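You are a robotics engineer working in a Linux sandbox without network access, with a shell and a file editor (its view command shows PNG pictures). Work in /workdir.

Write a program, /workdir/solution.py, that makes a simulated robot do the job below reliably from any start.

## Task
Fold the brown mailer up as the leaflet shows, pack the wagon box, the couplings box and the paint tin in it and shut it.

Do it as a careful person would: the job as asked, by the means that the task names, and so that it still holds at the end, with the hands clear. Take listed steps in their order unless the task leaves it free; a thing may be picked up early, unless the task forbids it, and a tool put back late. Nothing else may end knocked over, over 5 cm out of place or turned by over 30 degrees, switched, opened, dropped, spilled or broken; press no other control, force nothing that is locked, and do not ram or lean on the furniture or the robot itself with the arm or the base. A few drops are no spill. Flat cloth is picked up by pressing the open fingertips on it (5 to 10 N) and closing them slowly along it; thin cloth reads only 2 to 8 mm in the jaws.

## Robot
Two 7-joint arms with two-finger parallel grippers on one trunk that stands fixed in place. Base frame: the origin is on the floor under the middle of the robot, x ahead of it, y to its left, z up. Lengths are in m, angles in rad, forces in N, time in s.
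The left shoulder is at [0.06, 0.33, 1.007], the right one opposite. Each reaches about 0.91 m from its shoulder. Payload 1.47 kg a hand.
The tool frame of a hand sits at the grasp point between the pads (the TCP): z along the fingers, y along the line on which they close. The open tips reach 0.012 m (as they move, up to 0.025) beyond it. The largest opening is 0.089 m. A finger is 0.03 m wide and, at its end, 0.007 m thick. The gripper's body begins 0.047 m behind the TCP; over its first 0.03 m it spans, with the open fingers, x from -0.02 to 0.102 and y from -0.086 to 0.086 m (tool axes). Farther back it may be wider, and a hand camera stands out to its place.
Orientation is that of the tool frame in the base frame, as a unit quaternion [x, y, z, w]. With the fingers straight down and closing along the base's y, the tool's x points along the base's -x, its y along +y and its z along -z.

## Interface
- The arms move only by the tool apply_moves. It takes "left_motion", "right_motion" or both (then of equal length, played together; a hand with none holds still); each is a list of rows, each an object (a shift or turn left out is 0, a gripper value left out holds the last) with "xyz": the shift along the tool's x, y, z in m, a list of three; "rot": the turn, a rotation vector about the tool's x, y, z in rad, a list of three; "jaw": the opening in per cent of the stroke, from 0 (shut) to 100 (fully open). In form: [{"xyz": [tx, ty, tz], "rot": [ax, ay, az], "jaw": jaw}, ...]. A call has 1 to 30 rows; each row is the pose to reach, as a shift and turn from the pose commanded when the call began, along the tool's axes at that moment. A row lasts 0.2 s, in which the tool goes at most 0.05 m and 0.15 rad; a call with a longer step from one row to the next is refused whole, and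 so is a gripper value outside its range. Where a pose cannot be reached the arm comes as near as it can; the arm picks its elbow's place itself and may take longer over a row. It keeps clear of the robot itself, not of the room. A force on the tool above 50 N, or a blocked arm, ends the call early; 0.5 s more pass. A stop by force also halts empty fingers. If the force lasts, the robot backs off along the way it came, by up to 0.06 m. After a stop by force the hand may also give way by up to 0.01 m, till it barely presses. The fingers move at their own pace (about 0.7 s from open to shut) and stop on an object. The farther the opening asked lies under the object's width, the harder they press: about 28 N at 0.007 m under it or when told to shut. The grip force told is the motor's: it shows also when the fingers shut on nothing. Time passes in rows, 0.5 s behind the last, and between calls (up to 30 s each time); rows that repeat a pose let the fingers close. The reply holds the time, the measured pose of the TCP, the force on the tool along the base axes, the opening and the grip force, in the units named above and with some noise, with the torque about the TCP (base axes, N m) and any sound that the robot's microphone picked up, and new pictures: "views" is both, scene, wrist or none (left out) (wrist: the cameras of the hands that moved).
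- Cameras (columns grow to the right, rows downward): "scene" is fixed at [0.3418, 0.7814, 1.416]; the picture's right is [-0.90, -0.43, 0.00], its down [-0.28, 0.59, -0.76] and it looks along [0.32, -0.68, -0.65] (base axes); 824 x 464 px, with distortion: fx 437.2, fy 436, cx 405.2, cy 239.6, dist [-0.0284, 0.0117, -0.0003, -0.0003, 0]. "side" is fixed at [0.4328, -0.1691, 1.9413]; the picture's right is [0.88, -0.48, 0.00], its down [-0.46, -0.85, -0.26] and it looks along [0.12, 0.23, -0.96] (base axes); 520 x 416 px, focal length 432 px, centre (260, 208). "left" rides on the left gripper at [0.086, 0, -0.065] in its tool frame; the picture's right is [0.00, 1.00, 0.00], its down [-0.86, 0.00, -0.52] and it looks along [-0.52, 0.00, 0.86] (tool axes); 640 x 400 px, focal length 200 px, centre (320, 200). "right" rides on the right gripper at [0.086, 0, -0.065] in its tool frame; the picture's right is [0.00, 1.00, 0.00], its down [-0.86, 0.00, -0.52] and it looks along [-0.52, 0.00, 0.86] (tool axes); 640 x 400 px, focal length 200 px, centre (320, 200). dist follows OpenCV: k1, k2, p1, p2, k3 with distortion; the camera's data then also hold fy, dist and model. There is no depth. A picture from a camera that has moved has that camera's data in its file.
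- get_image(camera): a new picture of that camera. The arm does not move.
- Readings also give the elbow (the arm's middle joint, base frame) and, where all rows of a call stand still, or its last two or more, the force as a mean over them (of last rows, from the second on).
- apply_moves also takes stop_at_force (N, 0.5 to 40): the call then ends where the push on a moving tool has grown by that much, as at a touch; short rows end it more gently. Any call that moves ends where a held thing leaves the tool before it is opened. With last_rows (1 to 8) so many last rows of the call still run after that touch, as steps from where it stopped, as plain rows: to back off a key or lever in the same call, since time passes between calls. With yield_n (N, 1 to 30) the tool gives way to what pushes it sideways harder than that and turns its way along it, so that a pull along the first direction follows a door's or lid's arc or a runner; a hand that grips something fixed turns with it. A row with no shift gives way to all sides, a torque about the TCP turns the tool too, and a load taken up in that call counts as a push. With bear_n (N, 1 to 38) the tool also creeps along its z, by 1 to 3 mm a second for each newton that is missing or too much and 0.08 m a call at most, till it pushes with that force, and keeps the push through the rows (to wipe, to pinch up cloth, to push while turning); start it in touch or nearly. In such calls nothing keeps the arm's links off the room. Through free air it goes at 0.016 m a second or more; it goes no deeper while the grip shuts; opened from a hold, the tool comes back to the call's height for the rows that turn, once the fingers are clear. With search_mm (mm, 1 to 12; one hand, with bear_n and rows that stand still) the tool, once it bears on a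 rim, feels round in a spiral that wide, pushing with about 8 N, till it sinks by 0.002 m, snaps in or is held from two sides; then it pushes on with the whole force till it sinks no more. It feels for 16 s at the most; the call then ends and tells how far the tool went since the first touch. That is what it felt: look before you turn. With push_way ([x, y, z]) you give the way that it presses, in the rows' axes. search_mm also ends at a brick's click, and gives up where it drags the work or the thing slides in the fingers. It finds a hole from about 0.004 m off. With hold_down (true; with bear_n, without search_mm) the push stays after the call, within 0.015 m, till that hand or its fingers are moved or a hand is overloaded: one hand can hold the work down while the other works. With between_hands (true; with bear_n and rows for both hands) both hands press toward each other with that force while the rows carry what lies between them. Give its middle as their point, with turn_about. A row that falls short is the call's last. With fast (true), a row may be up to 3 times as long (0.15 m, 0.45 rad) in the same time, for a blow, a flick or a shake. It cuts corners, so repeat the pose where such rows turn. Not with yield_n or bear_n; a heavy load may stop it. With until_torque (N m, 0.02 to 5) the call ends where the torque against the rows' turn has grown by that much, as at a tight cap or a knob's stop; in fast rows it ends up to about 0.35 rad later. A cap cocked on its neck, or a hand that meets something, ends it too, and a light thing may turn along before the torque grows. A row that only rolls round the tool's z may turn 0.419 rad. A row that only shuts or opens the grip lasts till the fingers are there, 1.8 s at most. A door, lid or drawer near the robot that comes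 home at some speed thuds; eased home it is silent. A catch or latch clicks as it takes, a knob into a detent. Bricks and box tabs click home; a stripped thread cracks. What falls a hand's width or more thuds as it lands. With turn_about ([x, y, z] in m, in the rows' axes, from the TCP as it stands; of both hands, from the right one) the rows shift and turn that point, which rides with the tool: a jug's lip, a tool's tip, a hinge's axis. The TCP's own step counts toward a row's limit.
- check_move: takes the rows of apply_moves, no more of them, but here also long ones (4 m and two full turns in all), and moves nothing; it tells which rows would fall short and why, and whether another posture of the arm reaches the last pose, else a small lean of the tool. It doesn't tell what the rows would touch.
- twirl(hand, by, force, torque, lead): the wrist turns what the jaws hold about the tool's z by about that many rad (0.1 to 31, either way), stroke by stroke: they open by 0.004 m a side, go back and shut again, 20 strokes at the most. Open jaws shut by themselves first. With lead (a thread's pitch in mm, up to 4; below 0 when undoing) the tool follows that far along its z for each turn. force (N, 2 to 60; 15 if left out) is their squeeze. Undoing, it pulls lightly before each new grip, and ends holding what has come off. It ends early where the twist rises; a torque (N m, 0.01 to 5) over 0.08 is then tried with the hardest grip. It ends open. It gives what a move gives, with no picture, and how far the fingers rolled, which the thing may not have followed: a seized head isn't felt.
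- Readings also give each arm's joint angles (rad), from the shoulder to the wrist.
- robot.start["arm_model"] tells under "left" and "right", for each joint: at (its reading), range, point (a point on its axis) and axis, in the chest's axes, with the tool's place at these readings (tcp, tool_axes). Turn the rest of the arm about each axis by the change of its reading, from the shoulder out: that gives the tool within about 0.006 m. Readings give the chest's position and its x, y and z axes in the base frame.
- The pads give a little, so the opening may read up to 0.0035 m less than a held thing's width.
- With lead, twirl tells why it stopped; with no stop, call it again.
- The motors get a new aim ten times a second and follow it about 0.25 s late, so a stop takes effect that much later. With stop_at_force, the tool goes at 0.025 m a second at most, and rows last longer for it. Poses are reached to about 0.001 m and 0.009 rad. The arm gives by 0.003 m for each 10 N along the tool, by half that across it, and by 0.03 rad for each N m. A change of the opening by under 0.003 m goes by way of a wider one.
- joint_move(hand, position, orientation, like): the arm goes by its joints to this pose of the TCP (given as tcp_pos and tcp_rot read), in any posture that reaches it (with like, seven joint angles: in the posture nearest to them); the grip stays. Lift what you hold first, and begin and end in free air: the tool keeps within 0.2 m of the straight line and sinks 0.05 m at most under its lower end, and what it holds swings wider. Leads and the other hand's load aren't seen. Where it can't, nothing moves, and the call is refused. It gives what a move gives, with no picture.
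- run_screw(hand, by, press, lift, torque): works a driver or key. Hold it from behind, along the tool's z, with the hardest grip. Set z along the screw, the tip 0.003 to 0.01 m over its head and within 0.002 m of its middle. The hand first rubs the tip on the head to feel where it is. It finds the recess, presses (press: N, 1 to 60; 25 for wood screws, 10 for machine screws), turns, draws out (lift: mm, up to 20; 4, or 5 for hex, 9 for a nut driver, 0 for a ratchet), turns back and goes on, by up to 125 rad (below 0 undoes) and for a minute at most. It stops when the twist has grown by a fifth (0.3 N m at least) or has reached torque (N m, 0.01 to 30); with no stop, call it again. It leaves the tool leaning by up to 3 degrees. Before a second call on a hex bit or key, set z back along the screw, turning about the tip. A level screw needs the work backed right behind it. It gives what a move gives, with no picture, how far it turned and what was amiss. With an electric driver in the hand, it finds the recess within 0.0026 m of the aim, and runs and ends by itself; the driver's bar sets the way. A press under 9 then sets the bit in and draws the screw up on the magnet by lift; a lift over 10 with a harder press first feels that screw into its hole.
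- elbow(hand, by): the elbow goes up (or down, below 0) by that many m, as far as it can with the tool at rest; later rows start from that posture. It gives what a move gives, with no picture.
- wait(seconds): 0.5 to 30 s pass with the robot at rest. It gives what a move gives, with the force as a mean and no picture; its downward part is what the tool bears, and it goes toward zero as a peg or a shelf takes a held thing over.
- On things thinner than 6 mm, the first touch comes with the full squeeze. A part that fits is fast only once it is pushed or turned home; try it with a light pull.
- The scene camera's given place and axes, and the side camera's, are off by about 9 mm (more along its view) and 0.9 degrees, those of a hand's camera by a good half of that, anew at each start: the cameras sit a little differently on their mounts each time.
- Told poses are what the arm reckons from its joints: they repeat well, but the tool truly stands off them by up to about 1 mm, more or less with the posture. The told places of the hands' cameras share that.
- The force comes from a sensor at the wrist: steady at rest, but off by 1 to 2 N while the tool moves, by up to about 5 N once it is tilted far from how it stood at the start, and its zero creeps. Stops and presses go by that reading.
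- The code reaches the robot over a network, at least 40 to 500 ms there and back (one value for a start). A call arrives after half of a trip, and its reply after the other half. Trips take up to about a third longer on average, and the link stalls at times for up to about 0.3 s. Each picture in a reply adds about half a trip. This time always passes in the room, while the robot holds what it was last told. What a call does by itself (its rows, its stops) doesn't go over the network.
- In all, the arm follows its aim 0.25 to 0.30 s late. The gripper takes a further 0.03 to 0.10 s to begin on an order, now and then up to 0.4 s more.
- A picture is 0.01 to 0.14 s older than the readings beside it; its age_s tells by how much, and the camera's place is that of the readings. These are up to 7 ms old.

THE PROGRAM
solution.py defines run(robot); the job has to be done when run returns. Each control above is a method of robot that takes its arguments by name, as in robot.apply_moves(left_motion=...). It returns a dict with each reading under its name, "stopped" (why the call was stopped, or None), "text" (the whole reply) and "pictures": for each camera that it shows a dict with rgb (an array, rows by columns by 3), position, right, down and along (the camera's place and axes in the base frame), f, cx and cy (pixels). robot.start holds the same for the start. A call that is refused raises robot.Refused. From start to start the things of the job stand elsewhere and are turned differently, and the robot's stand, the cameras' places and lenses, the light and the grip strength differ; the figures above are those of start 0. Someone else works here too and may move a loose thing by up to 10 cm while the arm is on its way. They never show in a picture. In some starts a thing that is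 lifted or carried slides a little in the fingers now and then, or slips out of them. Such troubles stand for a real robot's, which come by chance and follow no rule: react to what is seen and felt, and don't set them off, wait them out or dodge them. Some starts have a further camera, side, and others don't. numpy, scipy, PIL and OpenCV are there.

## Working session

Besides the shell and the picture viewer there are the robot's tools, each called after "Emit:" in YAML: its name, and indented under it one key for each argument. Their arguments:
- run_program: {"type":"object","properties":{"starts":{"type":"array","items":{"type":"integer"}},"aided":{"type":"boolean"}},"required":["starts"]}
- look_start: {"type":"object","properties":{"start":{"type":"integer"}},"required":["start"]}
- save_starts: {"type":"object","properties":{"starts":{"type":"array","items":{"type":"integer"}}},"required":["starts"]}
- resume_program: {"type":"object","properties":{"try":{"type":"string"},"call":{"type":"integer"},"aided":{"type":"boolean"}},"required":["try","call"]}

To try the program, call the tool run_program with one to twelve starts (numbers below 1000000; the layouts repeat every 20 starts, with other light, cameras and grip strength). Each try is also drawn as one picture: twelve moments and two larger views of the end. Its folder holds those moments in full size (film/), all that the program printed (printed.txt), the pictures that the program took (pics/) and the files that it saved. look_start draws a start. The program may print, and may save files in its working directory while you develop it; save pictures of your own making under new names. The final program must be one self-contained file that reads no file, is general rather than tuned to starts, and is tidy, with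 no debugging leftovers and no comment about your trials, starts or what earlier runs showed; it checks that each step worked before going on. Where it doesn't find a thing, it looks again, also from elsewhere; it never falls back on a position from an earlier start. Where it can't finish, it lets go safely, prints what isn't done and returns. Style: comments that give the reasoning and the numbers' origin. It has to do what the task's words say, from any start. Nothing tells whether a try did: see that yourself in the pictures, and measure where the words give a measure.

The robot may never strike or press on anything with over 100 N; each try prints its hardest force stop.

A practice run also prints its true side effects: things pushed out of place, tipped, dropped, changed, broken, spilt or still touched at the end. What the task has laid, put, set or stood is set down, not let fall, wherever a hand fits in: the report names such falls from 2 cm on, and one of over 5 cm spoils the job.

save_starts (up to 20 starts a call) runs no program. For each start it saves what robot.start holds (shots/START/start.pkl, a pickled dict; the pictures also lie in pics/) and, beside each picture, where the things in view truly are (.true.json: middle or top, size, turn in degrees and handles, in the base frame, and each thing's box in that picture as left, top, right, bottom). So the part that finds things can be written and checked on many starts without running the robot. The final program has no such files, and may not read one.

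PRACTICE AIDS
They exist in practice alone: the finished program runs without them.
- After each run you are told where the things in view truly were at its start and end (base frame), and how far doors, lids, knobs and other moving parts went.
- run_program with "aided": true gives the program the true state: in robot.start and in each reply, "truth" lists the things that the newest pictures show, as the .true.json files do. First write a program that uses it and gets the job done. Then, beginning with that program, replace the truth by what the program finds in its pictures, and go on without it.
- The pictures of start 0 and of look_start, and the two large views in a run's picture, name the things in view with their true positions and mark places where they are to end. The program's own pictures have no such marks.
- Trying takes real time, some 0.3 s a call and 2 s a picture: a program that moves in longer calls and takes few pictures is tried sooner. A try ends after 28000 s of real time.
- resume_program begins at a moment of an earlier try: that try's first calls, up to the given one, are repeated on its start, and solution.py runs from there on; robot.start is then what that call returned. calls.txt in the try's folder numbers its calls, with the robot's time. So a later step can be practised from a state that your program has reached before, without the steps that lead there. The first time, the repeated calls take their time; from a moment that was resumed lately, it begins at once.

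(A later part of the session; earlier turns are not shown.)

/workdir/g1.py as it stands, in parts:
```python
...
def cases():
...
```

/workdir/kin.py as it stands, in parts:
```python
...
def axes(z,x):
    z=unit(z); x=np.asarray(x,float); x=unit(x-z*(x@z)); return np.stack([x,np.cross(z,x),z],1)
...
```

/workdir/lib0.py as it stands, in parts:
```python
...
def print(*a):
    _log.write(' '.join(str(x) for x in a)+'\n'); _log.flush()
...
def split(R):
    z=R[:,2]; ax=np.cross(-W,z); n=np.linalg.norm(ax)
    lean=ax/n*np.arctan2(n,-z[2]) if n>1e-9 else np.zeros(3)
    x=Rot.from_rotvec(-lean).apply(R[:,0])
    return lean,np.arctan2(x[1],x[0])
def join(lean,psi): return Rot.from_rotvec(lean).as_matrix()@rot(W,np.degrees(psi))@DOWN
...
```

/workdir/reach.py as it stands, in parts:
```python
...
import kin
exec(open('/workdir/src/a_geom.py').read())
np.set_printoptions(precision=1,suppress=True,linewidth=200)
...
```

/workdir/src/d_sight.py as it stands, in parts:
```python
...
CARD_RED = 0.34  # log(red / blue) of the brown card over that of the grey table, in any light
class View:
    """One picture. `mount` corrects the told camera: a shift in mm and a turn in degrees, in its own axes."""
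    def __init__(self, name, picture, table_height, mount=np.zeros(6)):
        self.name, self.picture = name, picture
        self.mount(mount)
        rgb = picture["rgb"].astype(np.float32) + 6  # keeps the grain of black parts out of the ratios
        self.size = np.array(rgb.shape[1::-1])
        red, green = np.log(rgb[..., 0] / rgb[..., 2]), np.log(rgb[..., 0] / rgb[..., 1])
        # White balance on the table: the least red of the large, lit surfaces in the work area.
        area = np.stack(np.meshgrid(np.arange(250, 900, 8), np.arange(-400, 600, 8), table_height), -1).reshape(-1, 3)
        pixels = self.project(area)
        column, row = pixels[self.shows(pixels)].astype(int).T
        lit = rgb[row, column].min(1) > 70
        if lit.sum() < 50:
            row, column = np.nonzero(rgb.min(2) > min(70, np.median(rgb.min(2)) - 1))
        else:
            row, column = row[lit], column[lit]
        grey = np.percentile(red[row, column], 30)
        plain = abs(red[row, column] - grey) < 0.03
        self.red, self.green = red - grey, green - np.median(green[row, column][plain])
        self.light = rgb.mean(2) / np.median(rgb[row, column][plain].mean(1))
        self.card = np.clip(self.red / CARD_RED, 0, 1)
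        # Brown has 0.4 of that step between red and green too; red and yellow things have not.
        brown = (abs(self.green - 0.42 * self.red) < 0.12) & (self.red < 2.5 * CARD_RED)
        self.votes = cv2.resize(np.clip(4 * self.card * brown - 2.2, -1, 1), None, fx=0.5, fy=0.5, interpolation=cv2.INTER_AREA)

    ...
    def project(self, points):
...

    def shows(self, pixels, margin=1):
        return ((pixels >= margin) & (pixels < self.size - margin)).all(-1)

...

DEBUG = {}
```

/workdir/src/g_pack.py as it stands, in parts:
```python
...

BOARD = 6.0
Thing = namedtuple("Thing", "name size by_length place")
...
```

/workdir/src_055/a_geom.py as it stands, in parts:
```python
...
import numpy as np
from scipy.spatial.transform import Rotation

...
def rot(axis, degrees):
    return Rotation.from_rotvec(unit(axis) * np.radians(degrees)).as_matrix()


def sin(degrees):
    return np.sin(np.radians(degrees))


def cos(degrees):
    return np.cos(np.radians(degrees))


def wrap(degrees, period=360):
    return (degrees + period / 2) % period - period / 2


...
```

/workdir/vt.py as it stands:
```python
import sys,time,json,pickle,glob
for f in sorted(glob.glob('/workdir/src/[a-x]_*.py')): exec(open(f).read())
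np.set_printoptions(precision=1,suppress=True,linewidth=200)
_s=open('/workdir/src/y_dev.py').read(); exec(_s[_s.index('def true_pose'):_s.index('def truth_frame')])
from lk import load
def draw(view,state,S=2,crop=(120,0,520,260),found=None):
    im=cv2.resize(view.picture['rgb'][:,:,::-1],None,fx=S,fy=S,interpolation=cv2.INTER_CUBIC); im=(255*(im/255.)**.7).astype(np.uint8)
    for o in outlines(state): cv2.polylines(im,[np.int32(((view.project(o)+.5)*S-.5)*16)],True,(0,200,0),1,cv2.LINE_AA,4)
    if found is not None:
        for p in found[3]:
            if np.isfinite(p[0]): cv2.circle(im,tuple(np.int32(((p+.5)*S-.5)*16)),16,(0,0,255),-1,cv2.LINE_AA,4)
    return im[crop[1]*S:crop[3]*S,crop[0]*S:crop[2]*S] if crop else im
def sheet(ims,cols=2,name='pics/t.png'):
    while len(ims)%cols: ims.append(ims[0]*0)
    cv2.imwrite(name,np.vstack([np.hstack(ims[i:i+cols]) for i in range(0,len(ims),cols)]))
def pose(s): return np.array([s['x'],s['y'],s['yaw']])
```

View /workdir/pics/t.png

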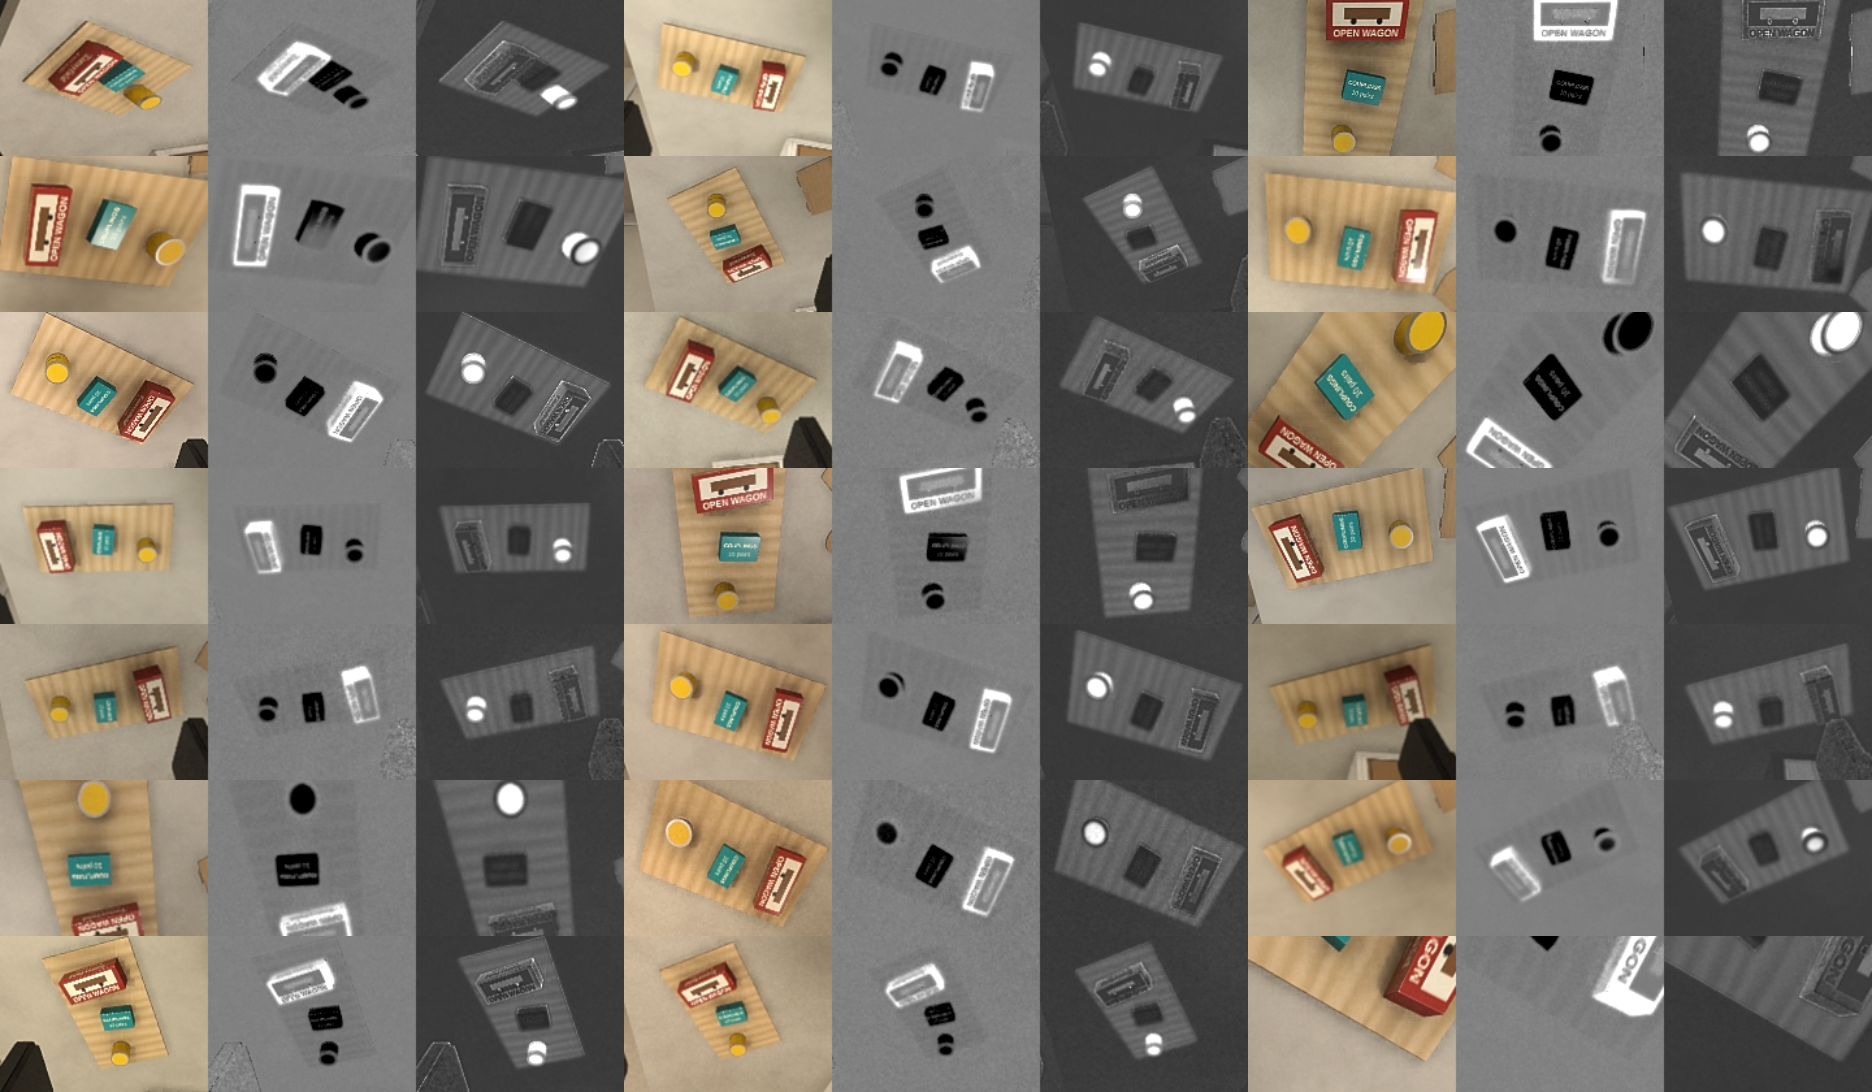

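```bash
cd /workdir && grep -h -E "passed its limit|TROUBLE" runs/056_*/log.txt | cut -c1-520; grep -h HEARD runs/05[5-6]_*/log.txt | sed -E 's/[0-9]+(\.[0-9]+)?/N/g' | sort | uniq -c | sort -rn | cut -c1-330 | head -20
python3 - <<'EOF'
s=open('src/d_sight.py').read()
s=s.replace('''        brown = (abs(self.green - 0.42 * self.red) < 0.12) & (self.red < 2.5 * CARD_RED)''','''        self.hue = self.green - 0.42 * self.red
        brown = (abs(self.hue) < 0.12) & (self.red < 2.5 * CARD_RED)''')
s=s.replace('''    def shows(self''','''    def on_level(self, pixel, height):
        """Where a pixel's ray meets a level plane; without the lens's distortion, so a first guess only."""
        ray = self.axes @ [*(pixel - [self.picture["cx"], self.picture["cy"]]), self.picture["f"]]
        return self.position + ray * (height - self.position[2]) / min(ray[2], -1)

    def shows(self''')
s=s.replace('''

DEBUG = {}''','''

# Sizes in mm, and the colour as bounds on a View's `hue` and `red`: red, teal and yellow.
Thing = namedtuple("Thing", "name size hue red")
WAGON = Thing("wagon box", (92, 42, 30), (0.13, 9), (0, 9))
COUPLINGS = Thing("couplings box", (52, 36, 20), (-9, -0.1), (-9, 0.1))
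TIN = Thing("paint tin", (34, 34, 30), (-9, -0.14), (0.55, 9))
FAN = np.array([(cos(a), sin(a)) for a in range(0, 360, 15)])


def corners(thing, x, y, z, yaw):
    length, width, height = thing.size
    ring = FAN if thing is TIN else np.array([(1, 1), (1, -1), (-1, -1), (-1, 1)])
    return np.array([(a * length / 2, b * width / 2, up) for a, b in ring for up in (0, height)]) @ rot(W, yaw).T + [x, y, z]


def find_thing(view, thing, foot):
    """Where the thing stands at the height `foot`, and its yaw: the patch of its colour whose extent
    in all directions matches its shape. Labels and glare inside the patch don't matter. None if none does."""
    hue, red = (cv2.GaussianBlur(image, (0, 0), 0.7) for image in (view.hue, view.red))
    mask = np.uint8((hue > thing.hue[0]) & (hue < thing.hue[1]) & (red > thing.red[0]) & (red < thing.red[1]))
    mask = cv2.morphologyEx(mask, cv2.MORPH_OPEN, np.ones((2, 2)))
    mask = cv2.morphologyEx(mask, cv2.MORPH_CLOSE, np.ones((9, 9)))  # across the tin's white rim
    fits = []
    for contour in cv2.findContours(mask, cv2.RETR_EXTERNAL, cv2.CHAIN_APPROX_NONE)[0]:
        pixels = contour[:, 0] - 0.5
        guess = view.on_level(pixels.mean(0), foot + thing.size[2] / 2)
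        scale = np.linalg.norm(guess - view.position) / view.picture["f"]
        if not 0.3 < cv2.contourArea(contour) * scale ** 2 / (thing.size[0] * thing.size[1]) < 8:
            continue
        extent = (pixels @ FAN.T).max(0)
        for yaw in (0, 60, 120):
            fit = least_squares(lambda p: (view.project(corners(thing, p[0], p[1], foot, p[2])) @ FAN.T).max(0) - extent,
                                [guess[0], guess[1], yaw], loss="soft_l1", max_nfev=20)
            fits.append((abs(fit.fun).mean() * scale, *fit.x))
    DEBUG['fits'] = sorted(fits)
    if not fits or min(fits)[0] > 4:
        return None
    _, x, y, yaw = min(fits)
    return np.array([x, y, foot]), yaw


DEBUG = {}''')
open('src/d_sight.py','w').write(s)
s=open('src/a_geom.py').read()
s=s.replace('from scipy.spatial','from scipy.optimize import least_squares\nfrom scipy.spatial')
open('src/a_geom.py','w').write(s)
s=open('src/g_pack.py').read()
open('src/g_pack.py','w').write(s[:s.index('BOARD = 6.0')])
EOF
cat > g2.py <<'EOF'
exec(open('g1.py').read().split("if __name__")[0])
for name,cam,p,T in cases():
    if cam not in sys.argv[1:]: continue
    v=View(cam,p,740); out=[]; t=time.time()
    for th in (WAGON,COUPLINGS,TIN):
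        f=find_thing(v,th,746); F=DEBUG['fits']; m=f'{F[0][0]:.1f}' if F else '-'
        if th.name in T: out.append(f"{(f[0][:2]-np.array(T[th.name]['centre'][:2])*1000).round().astype(int)} {wrap(f[1]-T[th.name]['yaw'],180)*(th is not TIN):.0f} m{m}" if f else f'MISS m{m}')
        else: out.append(f'extra {f[0][:2].round()} m{m}' if f else f'none m{m}')
    print(name,' | '.join(out),f'{time.time()-t:.1f}s')
EOF
python3 g2.py right
```

```text
TROUBLE the left hand fell short ['run:715', 'back_wall:352', 'go:181']
TROUBLE stopped in row 2 (right hand): the force on the tool passed its limit at 50 N (the readings are from after the stop); the commanded pose is now the measured one ['run:721', 'side_wall:468', 'go:181']
TROUBLE stopped in row 4 (left hand): the force on the tool passed its limit at 50 N (the readings are from after the stop); the commanded pose is now the measured one ['run:715', 'back_wall:353', 'go:181']
TROUBLE stopped in row 2 (right hand): the force on the tool passed its limit at 50 N (the readings are from after the stop); the commanded pose is now the measured one ['run:721', 'side_wall:468', 'go:181']
TROUBLE stopped in row 3 (left hand): the force on the tool passed its limit at 50 N (the readings are from after the stop); the commanded pose is now the measured one ['run:707', 'slide_blank:277', 'go:181']
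TROUBLE the left hand fell short ['run:715', 'back_wall:352', 'go:181']
      2 HEARD ['left hand out of reach, approached as far as the arm can: row N (row N: the arm is stretched; short by N m and N rad)']
      2 HEARD ['heard: click, click']
0right [10 19] 3 m1.3 | MISS m5.1 | MISS m4.4 0.0s
1right MISS m5.2 | [-5 -5] -0 m2.8 | [-7 -4] -0 m3.0 0.0s
2right [1 2] 0 m1.0 | [1 2] 1 m1.0 | [1 2] 0 m2.4 0.0s
3right [ 4 -2] -1 m0.9 | [2 2] 0 m3.8 | [3 4] 0 m3.2 0.0s
4right [2 6] 5 m3.6 | [1 6] 1 m2.4 | [0 6] 0 m2.5 0.0s
5right MISS m6.1 | [6 4] 1 m1.7 | MISS m5.9 0.0s
6right [ 0 -5] 2 m1.8 | [ 0 -6] -0 m1.2 | [-2 -6] 0 m1.4 0.0s
7right [3 1] 1 m2.5 | [2 1] 1 m2.4 | [1 1] -0 m3.5 0.0s
8right [6 7] 1 m1.3 | [4 8] -0 m0.8 | [3 9] 0 m2.5 0.0s
9right [ 6 -7] -2 m3.2 | [ 4 -5] 5 m2.3 | [ 3 -5] -0 m3.0 0.1s
10right [-5  0] 0 m2.8 | [-7  0] 1 m2.3 | [-9 -1] 0 m3.1 0.0s
11right [-6 -4] -1 m3.2 | [-5 -4] -1 m1.3 | [-6 -6] 0 m3.7 0.0s
12right MISS m6.4 | [-1  2] -3 m2.9 | [-3  3] 0 m2.8 0.0s
13right [1 6] 0 m3.0 | [1 6] -0 m2.0 | MISS m4.1 0.0s
14right MISS m6.3 | [8 7] -3 m3.4 | [6 5] 0 m2.9 0.0s
15right [ 5 -3] 1 m3.1 | [ 5 -4] -3 m1.9 | MISS m4.9 0.0s
16right [0 1] 1 m3.1 | [-1  1] -1 m1.3 | MISS m6.9 0.0s
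17right [-1 -4] -0 m3.8 | [-2  0] 1 m1.8 | MISS m4.8 0.0s
18right [5 4] -0 m1.7 | [7 5] 1 m1.6 | [8 5] -0 m1.9 0.0s
19right [  2 -10] 2 m2.5 | [  2 -10] 5 m2.7 | [  1 -11] -0 m2.5 0.0s
0/look_08_ MISS m21.8 | MISS m- | MISS m- 0.0s
0/look_09_ [1 1] -2 m1.5 | [0 3] 1 m0.5 | MISS m7.5 0.1s
13/look_07 [ 1 -4] 3 m2.8 | MISS m5.1 | MISS m4.5 0.0s
13/look_08 [ 1 -7] 1 m3.3 | [ 3 -6] 2 m3.6 | MISS m4.0 0.0s
2/look_06_ [-4 -3] -0 m1.6 | [-2 -1] 1 m1.9 | MISS m19.7 0.1s
2/look_07_ MISS m- | [-4 -2] 1 m1.9 | [-2 -2] -0 m3.3 0.0s
7/look_06_ MISS m7.6 | MISS m7.8 | MISS m- 0.0s
7/look_07_ [-2  5] 1 m1.5 | [-2  6] 2 m1.3 | MISS m5.0 0.0s
9/look_11_ MISS m- | MISS m25.6 | MISS m35.5 0.0s
9/look_12_ MISS m11.9 | [1 6] -1 m1.2 | MISS m4.2 0.1s
```

```bash
cd /workdir && python3 - <<'EOF'
s=open('src/d_sight.py').read()
old=s[s.index("        for yaw in (0, 60, 120):"):s.index("    DEBUG['fits']")]
new='''
        def misses(place):
            miss = extent - (view.project(corners(thing, place[0], place[1], foot, place[2])) @ FAN.T).max(0)
            return miss - np.clip(miss.mean(), 0, 3.5)  # blur widens the patch all round

        for yaw in (0, 60, 120):
            fit = least_squares(misses, [guess[0], guess[1], yaw], loss="soft_l1", max_nfev=20)
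            fits.append((abs(fit.fun).mean() * scale, *fit.x))
'''
s=s.replace(old,new).replace("min(fits)[0] > 4","min(fits)[0] > 2.5")
open('src/d_sight.py','w').write(s)
EOF
python3 g2.py right; python3 g2.py left side scene | grep -E "extra|MISS" | cut -c1-100 | head -40
```

```text
0right [10 19] 3 m1.3 | MISS m5.1 | MISS m4.4 0.0s
1right MISS m5.2 | MISS m2.8 | MISS m3.0 0.1s
2right [1 2] 0 m1.0 | [1 2] 1 m1.0 | [1 2] 0 m2.4 0.0s
3right [ 4 -2] -1 m0.9 | MISS m3.8 | MISS m3.2 0.0s
4right MISS m3.6 | [1 6] 1 m2.4 | [0 6] 0 m2.5 0.0s
5right MISS m6.1 | [6 4] 1 m1.7 | MISS m5.9 0.0s
6right [ 0 -5] 2 m1.8 | [ 0 -6] -0 m1.2 | [-2 -6] 0 m1.4 0.0s
7right MISS m2.5 | [2 1] 1 m2.4 | MISS m3.5 0.0s
8right [6 7] 1 m1.3 | [4 8] -0 m0.8 | [3 9] 0 m2.5 0.0s
9right MISS m3.2 | [ 4 -5] 5 m2.3 | MISS m3.0 0.1s
10right MISS m2.8 | [-7  0] 1 m2.3 | MISS m3.1 0.1s
11right MISS m3.2 | [-5 -4] -1 m1.3 | MISS m3.7 0.0s
12right MISS m6.4 | MISS m2.9 | MISS m2.8 0.0s
13right MISS m3.0 | [1 6] -0 m2.0 | MISS m4.1 0.0s
14right MISS m6.3 | MISS m3.4 | MISS m2.9 0.0s
15right MISS m3.1 | [ 5 -4] -3 m1.9 | MISS m4.9 0.0s
16right MISS m3.1 | [-1  1] -1 m1.3 | MISS m6.9 0.0s
17right MISS m3.8 | [-2  0] 1 m1.8 | MISS m4.8 0.0s
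18right [5 4] -0 m1.7 | [7 5] 1 m1.6 | [8 5] -0 m1.9 0.0s
19right MISS m2.5 | MISS m2.7 | [  1 -11] -0 m2.5 0.0s
0/look_08_ MISS m21.8 | MISS m- | MISS m- 0.0s
0/look_09_ [1 1] -2 m1.5 | [0 3] 1 m0.5 | MISS m7.5 0.1s
13/look_07 MISS m2.8 | MISS m5.1 | MISS m4.5 0.0s
13/look_08 MISS m3.3 | MISS m3.6 | MISS m4.0 0.0s
2/look_06_ [-4 -3] -0 m1.6 | [-2 -1] 1 m1.9 | MISS m10.2 0.1s
2/look_07_ MISS m- | [-4 -2] 1 m1.9 | MISS m3.3 0.0s
7/look_06_ MISS m7.6 | MISS m7.8 | MISS m- 0.0s
7/look_07_ [-2  5] 1 m1.5 | [-2  6] 2 m1.3 | MISS m5.0 0.0s
9/look_11_ MISS m- | MISS m25.6 | MISS m27.3 0.0s
9/look_12_ MISS m11.9 | [1 6] -1 m1.2 | MISS m4.2 0.1s
0left MISS m6.1 | MISS m2.5 | MISS m- 0.0s
0side [-15   9] -1 m2.4 | [-15   8] -2 m1.3 | MISS m7.2 0.1s
0scene MISS m2.8 | [ -6 -16] -5 m1.5 | MISS m2.7 0.1s
1left MISS m4.7 | MISS m4.0 | MISS m5.3 0.0s
1side MISS m3.9 | MISS m2.8 | MISS m- 0.1s
1scene MISS m2.8 | [-16  39] -7 m2.4 | MISS m3.0 0.1s
2left MISS m4.4 | MISS m3.5 | MISS m4.1 0.1s
2side MISS m2.8 | [ 5 16] 2 m1.9 | MISS m3.0 0.1s
3left MISS m4.2 | MISS m2.5 | MISS m3.5 0.0s
3side [-4 -6] 1 m2.5 | [-4 -6] -0 m1.1 | MISS m5.1 0.0s
4left MISS m5.9 | MISS m3.9 | MISS m3.6 0.0s
4side MISS m4.0 | [-4 19] -0 m1.7 | MISS m5.8 0.0s
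5left [ -8 -10] -1 m1.2 | [ -8 -13] -3 m1.2 | MISS m10.4 0.1s
5side MISS m2.5 | [ 6 10] 2 m1.8 | MISS m3.2 0.0s
5scene MISS m3.9 | [  7 -38] 3 m2.1 | MISS m3.0 0.1s
6left [ 7 -6] 2 m1.4 | [ 8 -7] 1 m1.7 | MISS m2.9 0.0s
6side MISS m2.8 | MISS m3.8 | [-1 -5] 0 m2.4 0.1s
7left MISS m4.3 | MISS m3.7 | MISS m3.7 0.1s
7side MISS m2.9 | MISS m2.8 | MISS m- 0.0s
7scene [-13 -16] -4 m2.5 | [-12 -13] -2 m1.8 | MISS m2.6 0.0s
8left [  0 -11] 0 m2.1 | [  0 -11] -0 m2.1 | MISS m4.7 0.1s
8side MISS m4.0 | [-5  1] 0 m2.1 | MISS m7.1 0.0s
8scene MISS m3.7 | [-23  42] 10 m2.4 | MISS m3.1 0.1s
9left MISS m4.0 | [ 2 -4] -8 m2.4 | MISS m3.4 0.0s
9side MISS m3.9 | [-6  9] -2 m2.0 | MISS m7.1 0.0s
9scene MISS m5.6 | MISS m2.8 | MISS m3.2 0.1s
10left MISS m5.8 | MISS m4.7 | MISS m6.2 0.1s
10side MISS m3.2 | [-1 -6] -1 m1.5 | MISS m3.0 0.1s
10scene MISS m5.5 | MISS m- | MISS m2.9 0.0s
11left MISS m5.6 | MISS m3.7 | MISS m3.7 0.0s
11side MISS m20.0 | [ 8 -4] -1 m1.6 | MISS m2.6 0.0s
11scene MISS m3.6 | MISS m3.1 | MISS m2.9 0.1s
12left MISS m3.7 | MISS m3.8 | MISS m25.3 0.1s
12side MISS m3.0 | [-8 11] 1 m1.5 | MISS m7.3 0.0s
13left MISS m3.7 | MISS m3.7 | MISS m10.6 0.0s
13side MISS m- | [ 6 -6] -2 m1.8 | MISS m6.1 0.0s
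13scene [6 4] -2 m2.3 | [4 3] 2 m2.1 | MISS m2.9 0.1s
14left MISS m5.9 | MISS m3.3 | MISS m4.5 0.1s
14side MISS m3.2 | MISS m2.5 | MISS m2.7 0.0s
14scene MISS m3.8 | MISS m3.2 | MISS m3.6 0.1s
```

```bash
cd /workdir && cat > g3.py <<'EOF'
exec(open('g1.py').read().split("if __name__")[0])
ims=[]
for name,cam,p,T in cases():
    if name not in sys.argv[1:]: continue
    v=View(cam,p,740)
    for th in (WAGON,COUPLINGS,TIN):
        f=find_thing(v,th,746); F=DEBUG['fits']
        if not F: continue
        S=6; px=v.project(corners(th,F[0][1],F[0][2],746,F[0][3])); c=np.clip(px.mean(0).astype(int),30,v.size-30)
        im=cv2.resize(p['rgb'][:,:,::-1],None,fx=S,fy=S,interpolation=cv2.INTER_NEAREST)
        cv2.polylines(im,[cv2.convexHull(np.int32((px+.5)*S))],True,(0,255,0),1)
        hue,red=(cv2.GaussianBlur(i,(0,0),.7) for i in (v.hue,v.red))
        m=np.uint8((hue > th.hue[0]) & (hue < th.hue[1]) & (red > th.red[0]) & (red < th.red[1]))
        cv2.drawContours(im,cv2.findContours(cv2.resize(m,None,fx=S,fy=S,interpolation=cv2.INTER_NEAREST),0,1)[0],-1,(255,0,0),1)
        ims.append(im[(c[1]-30)*S:(c[1]+30)*S,(c[0]-30)*S:(c[0]+30)*S][:,:][:360,:360])
sheet([cv2.resize(i,(300,300)) for i in ims],6)
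EOF
python3 g3.py 5right 12right 16right 1right 13right 3right
```

```text
(no output)
```

View /workdir/pics/t.png

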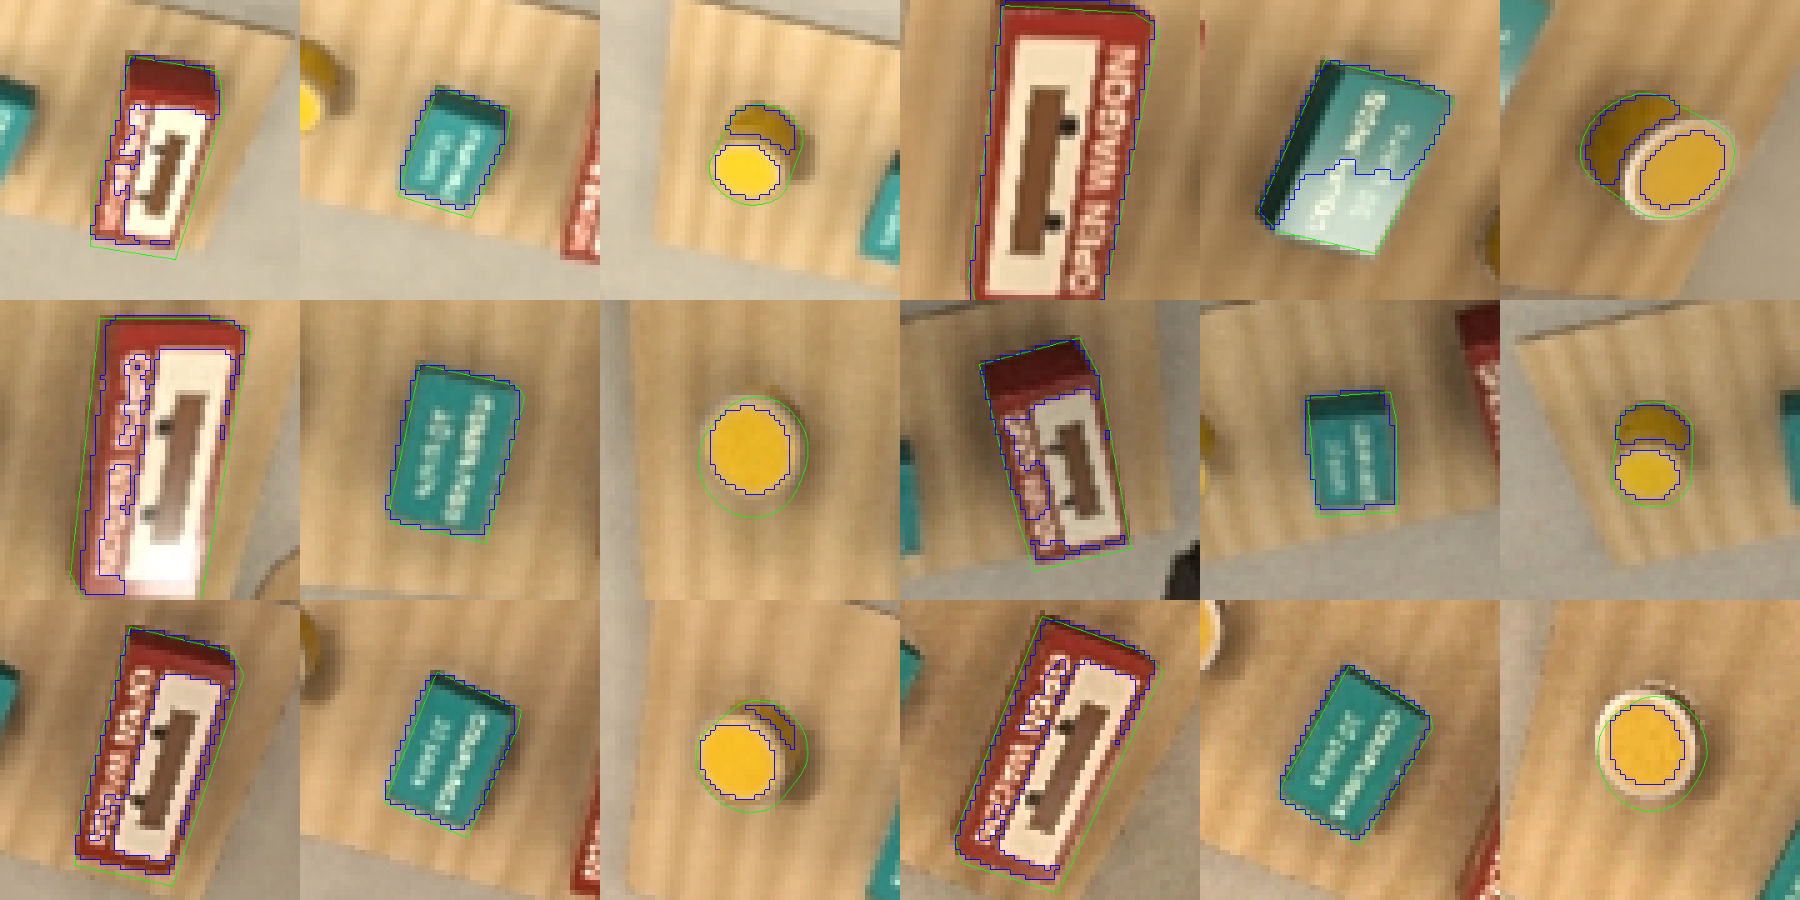

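```bash
cd /workdir && python3 - <<'EOF'
s=open('src/d_sight.py').read()
a=s.index("# Sizes in mm, and the colour"); b=s.index("\n\nDEBUG = {}")
s=s[:a]+'''# Sizes in mm, and the colour: its least step from a View's `hue` of brown, and bounds on its `red`.
Thing = namedtuple("Thing", "name size hue red")
WAGON = Thing("wagon box", (92, 42, 30), 0.06, (0.05, 9))
COUPLINGS = Thing("couplings box", (52, 36, 20), -0.06, (-9, 0.15))
TIN = Thing("paint tin", (34, 34, 30), -0.12, (0.55, 9))
FAN = np.array([(cos(a), sin(a)) for a in range(0, 360, 15)])


def corners(thing, x, y, z, yaw):
    """Of the thing's coloured part; the tin has a white rim 4 mm wide."""
    if thing is TIN:
        points = [(*(way * radius), up) for way in FAN for radius, up in ((17, 0), (17, 25), (13, 30))]
    else:
        points = np.array([(a, b, up) for a in (-0.5, 0.5) for b in (-0.5, 0.5) for up in (0, 1)]) * thing.size
    return points @ rot(W, yaw).T + [x, y, z]


def find_thing(view, thing, foot):
    """Where the thing stands at the height `foot`, and its yaw: the patch of its colour whose extent
    in all directions matches its shape. Labels and glare inside the patch don't matter. None if none does."""
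    hue, red, light = (cv2.GaussianBlur(image, (0, 0), 0.7) for image in (view.hue, view.red, view.light))
    grain = 0.02 / light
    mask = np.uint8((hue * np.sign(thing.hue) > abs(thing.hue) + grain) & (red > thing.red[0]) & (red < thing.red[1]))
    mask = cv2.morphologyEx(mask, cv2.MORPH_CLOSE, np.ones((7, 7)))  # across the rim and the lettering
    fits = []
    for contour in cv2.findContours(mask, cv2.RETR_EXTERNAL, cv2.CHAIN_APPROX_NONE)[0]:
        pixels = contour[:, 0]
        guess = view.on_level(pixels.mean(0), foot + thing.size[2] / 2)
        scale = (guess - view.position) @ view.axes[:, 2] / view.picture["f"]
        area = cv2.contourArea(cv2.convexHull(contour))
        if area < 40 or not 0.3 < area * scale ** 2 / (thing.size[0] * thing.size[1]) < 8 or not view.shows(pixels).all():
            continue
        extent = (pixels @ FAN.T).max(0)

        def misses(place):
            miss = extent - (view.project(corners(thing, place[0], place[1], foot, place[2])) @ FAN.T).max(0)
            return miss - np.clip(np.median(miss), -1.5, 1.5)  # blur moves the patch's border all round

        for yaw in (0, 60, 120):
            fit = least_squares(misses, [guess[0], guess[1], yaw], loss="soft_l1", max_nfev=20)
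            fits.append((abs(fit.fun).mean() * scale, *fit.x))
    DEBUG['fits'] = sorted(fits)
    if not fits or min(fits)[0] > 3.5:
        return None
    _, x, y, yaw = min(fits)
    return np.array([x, y, foot]), yaw
'''+s[b:]
open('src/d_sight.py','w').write(s)
EOF
python3 g2.py right; python3 g2.py left side scene | grep -E "extra|MISS" | cut -c1-100 | head -40
```

```text
0right [ 8 17] 2 m0.9 | [11 25] 19 m1.7 | [13 27] 0 m0.6 0.1s
1right [-7 -7] -2 m0.7 | [-7 -6] -1 m1.0 | [-6 -6] -0 m0.7 0.1s
2right [0 1] 1 m0.6 | [1 2] 1 m0.5 | [1 1] -0 m0.5 0.1s
3right [ 3 -2] -1 m1.0 | [0 1] -1 m2.5 | [3 5] 0 m0.7 0.1s
4right [0 5] -0 m0.9 | [-1  5] 1 m0.8 | [0 4] -0 m0.6 0.1s
5right [3 3] -1 m2.2 | [4 3] 2 m0.7 | [8 1] -0 m2.5 0.1s
6right [-1 -6] -1 m0.8 | [-1 -7] -1 m0.7 | [-2 -7] 0 m0.6 0.1s
7right [2 0] -1 m0.7 | [1 0] 1 m0.6 | [1 0] 0 m0.7 0.1s
8right [5 6] 1 m0.7 | [3 8] 0 m0.3 | [ 2 10] 0 m0.7 0.1s
9right [ 4 -7] 1 m0.7 | [ 3 -7] -0 m0.9 | [ 3 -7] -0 m0.7 0.1s
10right [-7  0] 0 m0.6 | [-8 -1] -0 m0.6 | [-9 -1] -0 m0.5 0.1s
11right [-8 -5] 0 m0.8 | [-6 -4] -0 m0.5 | [-6 -6] 0 m0.7 0.1s
12right [-2  0] -1 m0.7 | [-3  1] -1 m0.6 | [-2  2] -0 m0.7 0.1s
13right [-2  5] -1 m0.7 | [-1  5] -1 m0.8 | [2 5] -0 m0.9 0.1s
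14right [5 2] -6 m2.9 | [6 6] -3 m0.8 | [7 4] -0 m0.7 0.1s
15right [ 3 -4] -1 m0.7 | [ 4 -4] 0 m0.6 | [ 5 -4] -0 m2.1 0.1s
16right [-2  0] -0 m0.9 | [-2  0] -0 m0.6 | [ 0 -3] -0 m3.2 0.1s
17right [-3 -4] 2 m1.4 | [-4 -1] 1 m0.9 | [-5  1] -0 m1.1 0.1s
18right [3 3] -0 m0.8 | [5 4] 0 m0.8 | [8 4] 0 m0.6 0.1s
19right [  0 -11] -1 m0.8 | [  0 -11] 1 m0.9 | [  1 -12] -0 m0.6 0.1s
0/look_08_ MISS m- | MISS m- | MISS m- 0.0s
0/look_09_ [1 1] -1 m0.4 | [1 4] 1 m0.4 | [-1  4] 0 m3.3 0.1s
13/look_07 [ 3 -4] 0 m0.6 | [ 4 -2] 3 m0.7 | [ 5 -2] 0 m0.6 0.1s
13/look_08 [ 3 -6] 2 m0.8 | [ 6 -5] -2 m1.3 | [ 6 -5] 0 m0.6 0.1s
2/look_06_ [-3 -2] -1 m0.8 | [-1  0] 1 m0.5 | MISS m5.8 0.1s
2/look_07_ MISS m12.6 | [-2 -2] 2 m0.9 | [-2 -1] -0 m0.5 0.1s
7/look_06_ MISS m- | MISS m- | MISS m24.0 0.0s
7/look_07_ [-1  5] 1 m0.5 | [-1  6] 2 m0.5 | [-2  7] 0 m1.3 0.1s
9/look_11_ MISS m- | MISS m- | MISS m23.1 0.0s
9/look_12_ [4 7] -0 m2.5 | [1 7] 1 m0.4 | [0 9] 0 m1.0 0.1s
0left [ 0 -4] -1 m0.9 | [-1 -2] 3 m0.8 | MISS m- 0.0s
1side [3 2] 0 m1.0 | [3 4] 2 m1.0 | MISS m- 0.0s
5left [ -9 -10] 0 m0.8 | [ -9 -13] -0 m0.7 | MISS m- 0.0s
7side [11  9] -2 m1.4 | [11  7] 3 m0.7 | MISS m- 0.0s
10scene [-11 -35] -4 m1.3 | MISS m- | [ -5 -42] -0 m0.6 0.1s
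11side MISS m14.1 | [10 -4] -1 m1.0 | [ 8 -5] -0 m0.5 0.1s
12left [-1  1] -2 m1.0 | [-1  1] -2 m0.9 | MISS m- 0.0s
13left [ 8 10] -1 m0.9 | [ 8 12] -2 m0.5 | MISS m- 0.0s
13side MISS m- | [ 6 -5] -3 m0.9 | [11 -5] -0 m1.5 0.0s
15side MISS m- | MISS m6.7 | [-9 -5] 0 m2.4 0.1s
16left [ 0 -1] -1 m0.8 | [-1  0] -1 m0.5 | MISS m- 0.0s
```

```bash
cd /workdir && sed -i 's/min(fits)\[0\] > 3.5/min(fits)[0] > 4.5/' src/d_sight.py; ls runs/056_start8 runs/056_start9 | head -40; cat runs/056_start8/printed.txt | head; tail -3 runs/056_start9/calls.txt | cut -c1-300; ./lg 056 start7 | cut -c1-220 | tail -62; sed -n 85,100p src_055/f_fold.py
```

```text
runs/056_start8:
calls.txt
film
film.png
log.txt
pics
printed.txt
solution.py

runs/056_start9:
calls.txt
film
film.png
log.txt
look_00_slid.pkl
look_01_slid.pkl
look_02_slid.pkl
look_03_slid.pkl
look_04_slid.pkl
look_05_slid.pkl
look_06_slid.pkl
look_07_cal.pkl
look_08_cal.pkl
look_09_cal.pkl
look_10_cal.pkl
look_11_goods.pkl
look_12_goods.pkl
pics
printed.txt
solution.py
82 129.4 s apply_moves
83 132.0 s apply_moves
84 133.5 s apply_moves
28 t=84 L e[-2 4 3] F[-2 7 3] w89 R e[-4 3 14] F[1 -3 25] w0 | bw=6 l=27 tf=8 M[-1 -3 2] 1 0
off t=86 R e[-4 3 14] F[0 -3 24] w0 | l=8 M[-1 -3 2] 1 0
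25 t=89 L e[1 0 0] F[1 2 0] w89 R e[-4 3 14] F[0 -3 24] w0 | bw=11 l=21 tf=3 M[-1 -3 2] 1 0
90 t=92 R e[-4 3 14] F[0 -3 24] w0 | bw=71 l=26 tf=4 M[-1 -3 2] 1 0
over t=96 R e[-4 3 14] F[0 -3 24] w0 | bw=132 l=22 tf=3 M[-1 -3 2] 1 0
back t=104 | l=11 M[0 -3 2] 1 0
LOOK back t=110 [0.1 -2.9 0] 1.1 bw=132 l=11
held t=122 L e[0 11 15] F[1 5 26] w0 | bw=69 l=11 M[0 0 1] 0 0
pushed t=125 L e[0 11 15] F[1 6 26] w0 R e[-3 -8 2] F[1 -13 8] w44 | bw=69 l=11 M[0 0 1] 0 0
12 t=127 L e[0 11 15] F[1 6 26] w0 R e[-1 -9 -4] F[-1 -12 0] w44 | bw=69 fw=10 l=11 M[0 0 1] 0 0
25 t=128 L e[0 11 15] F[1 6 25] w0 R e[-2 -8 -2] F[1 -12 0] w44 | bw=69 fw=22 l=11 M[0 0 1] 0 0
off t=130 L e[0 11 15] F[1 5 27] w0 R e[-1 2 0] F[-1 0 2] w41 | bw=69 fw=5 l=11 M[0 0 1] 0 0
in t=132 L e[0 11 15] F[1 5 26] w0 R e[1 -3 -4] F[1 -5 -1] w42 | bw=69 fw=41 l=11 M[0 0 1] 0 0
over t=136 L e[0 11 15] F[1 6 26] w0 R e[0 -1 0] F[1 -5 4] w14 | bw=69 fw=136 lfe=-3 l=11 rfe=-3 M[0 0 1] 0 0
front t=145 | M[0 -2 1] 0 0
LOOK front t=152 [0.3 -1.7 0] -0.0 bw=69 fw=136 l=11
ear t=178 L e[-1 5 9] F[-2 1 19] w0 | bw=65 fw=71 rbe=146 M[0 1 1] 0 0
off t=181 L e[-1 5 9] F[-2 0 19] w0 | bw=65 fw=71 l=11 M[0 1 1] 0 0
ear t=188 L e[-1 5 9] F[-1 0 19] w0 | bw=65 fw=67 rbe=81 rfe=150 M[0 1 1] 0 0
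off t=190 L e[-1 5 9] F[-2 1 18] w0 | bw=65 fw=66 l=11 rfe=82 M[0 1 1] 0 0
LOOK earsR t=202 [0 0.1 0] 0.4 bw=65 fw=66 l=11 rbe=81 rfe=82
ear t=222 R e[-5 5 14] F[-2 1 16] w0 | bw=65 fw=66 lbe=148 rbe=81 rfe=82 M[0 0 1] 0 0
off t=224 R e[-5 5 14] F[-1 1 16] w0 | bw=65 fw=66 lbe=80 l=11 rbe=81 rfe=82 M[0 0 1] 0 0
ear t=232 R e[-5 5 14] F[0 0 18] w0 | bw=65 fw=67 lbe=80 lfe=150 rbe=81 rfe=82 M[0 0 1] 0 0
off t=234 R e[-5 5 14] F[1 0 17] w0 | bw=65 fw=66 lbe=80 lfe=82 l=11 rbe=81 rfe=82 M[0 0 1] 0 0
LOOK earsL t=247 [-0.2 -0.2 0] -0.2 bw=65 fw=66 l=11 lbe=80 lfe=82 rbe=81 rfe=82
at ear t=260 | bw=65 fw=66 lbe=80 l=11 rbe=81 rfe=82 M[0 0 1] 0 0
grip t=261 | bw=64 fw=66 lbe=80 l=11 rbe=90 rfe=82 M[1 1 2] -1 0
3.3
pulled t=264 R e[-1 1 3] F[1 0 5] w3 | bw=90 fw=66 lbe=80 l=11 rbe=88 rfe=82 M[-2 4 2] -3 0
before t=267 R e[-2 2 3] F[0 0 5] w3 | bw=90 fw=66 l=11 rbe=88 rfe=82 M[-2 4 2] -3 0
lid back t=271 L e[1 0 3] F[0 0 4] w3 R e[-1 2 3] F[0 1 4] w3 | bw=90 fw=66 l=-54 rbe=90 rfe=82 tf=42 M[1 0 2] 0 0
off t=273 R e[-2 1 3] F[0 0 5] w3 | bw=90 fw=66 l=-26 rbe=91 rfe=82 tf=18 M[1 0 2] 0 0
released t=283 | lbe=80 lfe=81 rbe=82 rfe=82 M[-1 3 1] -1 0
LOOK lidback t=288 [0 2.8 0] -1.5 bw=90 fw=66 l=-26 lbe=80 lfe=81 rbe=82 rfe=82 tf=18
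pushed t=306 L e[0 6 10] F[-3 0 20] w0 R e[5 2 3] F[8 -1 8] w89 | bw=66 fw=66 lbe=80 lfe=81 rbe=81 rfe=82 M[-1 1 1] -1 0
curl t=313 L e[0 6 10] F[-3 0 20] w0 | bw=66 fw=66 lbe=80 lfe=81 rbe=81 rfe=82 riw=6 row=71 rwt=7 M[-1 0 1] -1 0
off t=315 L e[0 6 10] F[-2 0 20] w0 | bw=66 fw=66 lbe=80 lfe=81 rbe=81 rfe=82 row=32 M[-1 0 1] -1 0
on ears t=319 L e[0 2 4] F[0 0 7] w89 | bw=64 fw=67 lbe=80 lfe=81 row=32 M[-1 0 1] -1 0
raise t=324 L e[0 2 3] F[0 0 6] w89 | lbe=80 lfe=81 rbe=82 rfe=82 riw=5 row=74 rwt=5 M[-1 0 2] -1 0
upright t=325 L e[0 1 4] F[0 0 6] w80 | lbe=80 lfe=81 rbe=84 rfe=84 riw=4 row=74 rwt=5 M[-1 -1 2] -1 0
upright t=327 L e[0 2 3] F[-1 0 6] w70 | lbe=80 lfe=81 rbe=86 rfe=87 riw=4 row=74 rwt=5 M[-1 -1 2] -1 0
upright t=328 L e[0 1 3] F[-1 0 5] w60 | lbe=80 lfe=82 rbe=88 rfe=88 riw=4 row=74 rwt=5 M[-1 -1 2] -1 0
up t=330 L e[0 1 3] F[-1 0 5] w60 R e[0 0 -1] F[2 -1 2] w60 | lbe=82 lfe=84 rbe=90 rfe=90 riw=12 row=90 rwt=44 M[-3 -2 1] -1 0
mid t=333 L e[0 1 3] F[-1 0 5] w60 R e[-1 1 0] F[0 0 2] w48 | bw=90 lbe=83 lfe=84 rbe=90 rfe=90 riw=28 row=90 rwt=99 M[-3 -2 1] -1 0
low t=336 L e[0 0 2] F[0 0 4] w61 R e[-1 2 3] F[0 0 8] w15 | bw=88 lbe=76 lfe=78 rbe=90 rfe=90 riw=102 row=89 rwt=72 M[0 -1 1] -1 0
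HEARD ['heard: click, click']
pinch t=338 L e[0 1 2] F[0 0 5] w62 R e[-1 1 -1] F[-2 0 0] w9 | bw=87 lbe=75 lfe=79 rbe=90 rfe=90 riw=100 row=90 rwt=81 M[0 -2 2] -1 0 | heard: click, click
9.2
open t=339 L e[0 1 2] F[0 0 6] w62 | bw=87 lbe=75 lfe=79 rbe=90 rfe=90 riw=98 row=90 rwt=81 M[0 -2 2] -1 0
seat t=344 L e[0 1 2] F[0 0 4] w61 R e[-5 3 11] F[0 0 17] w0 | lbe=75 lfe=78 rbe=90 rfe=90 riw=96 row=90 rwt=84 M[0 -2 1] -1 0
away t=348 L e[0 1 2] F[0 0 5] w61 | bw=87 fw=88 lbe=64 lfe=72 l=-24 rwt=84 tf=18 M[5 -5 2] -3 0
LOOK sideR t=360 [5.2 -5.5 0] -2.4 bw=87 fw=88 l=-24 lbe=64 lfe=71 rbe=90 rfe=90 riw=95 row=90 rwt=84 tf=18
pushed t=382 L e[-6 1 3] F[-14 0 4] w89 R e[-3 3 13] F[4 -1 19] w0 | bw=87 fw=88 lbe=64 rbe=90 rfe=90 riw=95 row=90 rwt=84 M[1 0 1] 0 0
curl t=388 R e[-2 3 13] F[5 -1 19] w0 | bw=84 fw=86 lbe=65 lfe=72 l=-24 rbe=89 rfe=90 riw=95 row=90 rwt=84 M[3 -1 1] 1 0
off t=390 R e[-2 3 13] F[5 -1 20] w0 | bw=84 fw=86 lwt=16 l=-24 rbe=89 rfe=90 riw=95 row=90 rwt=84 M[3 -1 1] 1 0
raise t=396 L e[1 -1 0] F[-1 0 1] w20 R e[-3 3 13] F[5 -1 18] w0 | bw=84 fw=86 lbe=66 lfe=72 liw=16 lwt=80 rbe=89 rfe=90 riw=95 row=90 rwt=84 M[3 -1 1] 1 0
up t=398 R e[-3 3 13] F[5 -1 19] w0 | bw=84 fw=86 lbe=90 lfe=90 liw=12 low=8 rbe=89 rfe=90 riw=95 row=90 rwt=84 M[3 -1 1] 1 0
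mid t=400 L e[1 -1 1] F[0 -1 2] w48 R e[-3 3 13] F[4 0 18] w0 | bw=84 fw=86 lbe=96 lfe=96 liw=11 rbe=89 rfe=90 riw=95 row=90 rwt=84 M[3 0 1] 1 0
low t=403 L e[5 0 4] F[5 -4 15] w16 R e[-3 3 13] F[3 0 17] w0 | bw=84 fw=86 lbe=102 lfe=102 liw=38 rbe=89 rfe=90 riw=95 row=90 rwt=84 M[3 0 1] 1 0
TROUBLE stopped in row 2 (right hand): the force on the tool passed its limit at 50 N (the readings are from after the stop)
18:07:10
    way = [Pose(rot(W, turn * t) @ grip.p + shift * t, rot(W, turn * t) @ grip.R, 0) for t in (0.25, 0.5, 0.75, 1)]
    rig.go(left=way, step=25)
    rig.origin, rig.axes = rig.origin + rig.axes @ shift, rot(W, yaw)
    rig.go(left=[grip._replace(w=60)] * 3); say(rig, 'moved')
    rig.go(left=[backed(grip._replace(w=60), 45), tip_at((-200, 50, 260), grip.R, 60)])


def hold_base(rig, hand, u=45, lean=20):
    """Hold the base down from the hand's own side."""
    out = SIDE[hand] * U
    holder = tip_at(u * out + (CARD + 15 * sin(lean)) * W, tool(out, lean, out))
    rig.go(**{hand: [backed(holder, 150), backed(holder, 25)]})
    rig.press(hand, holder, -20 * W)


def ear(rig, hand, end):
```

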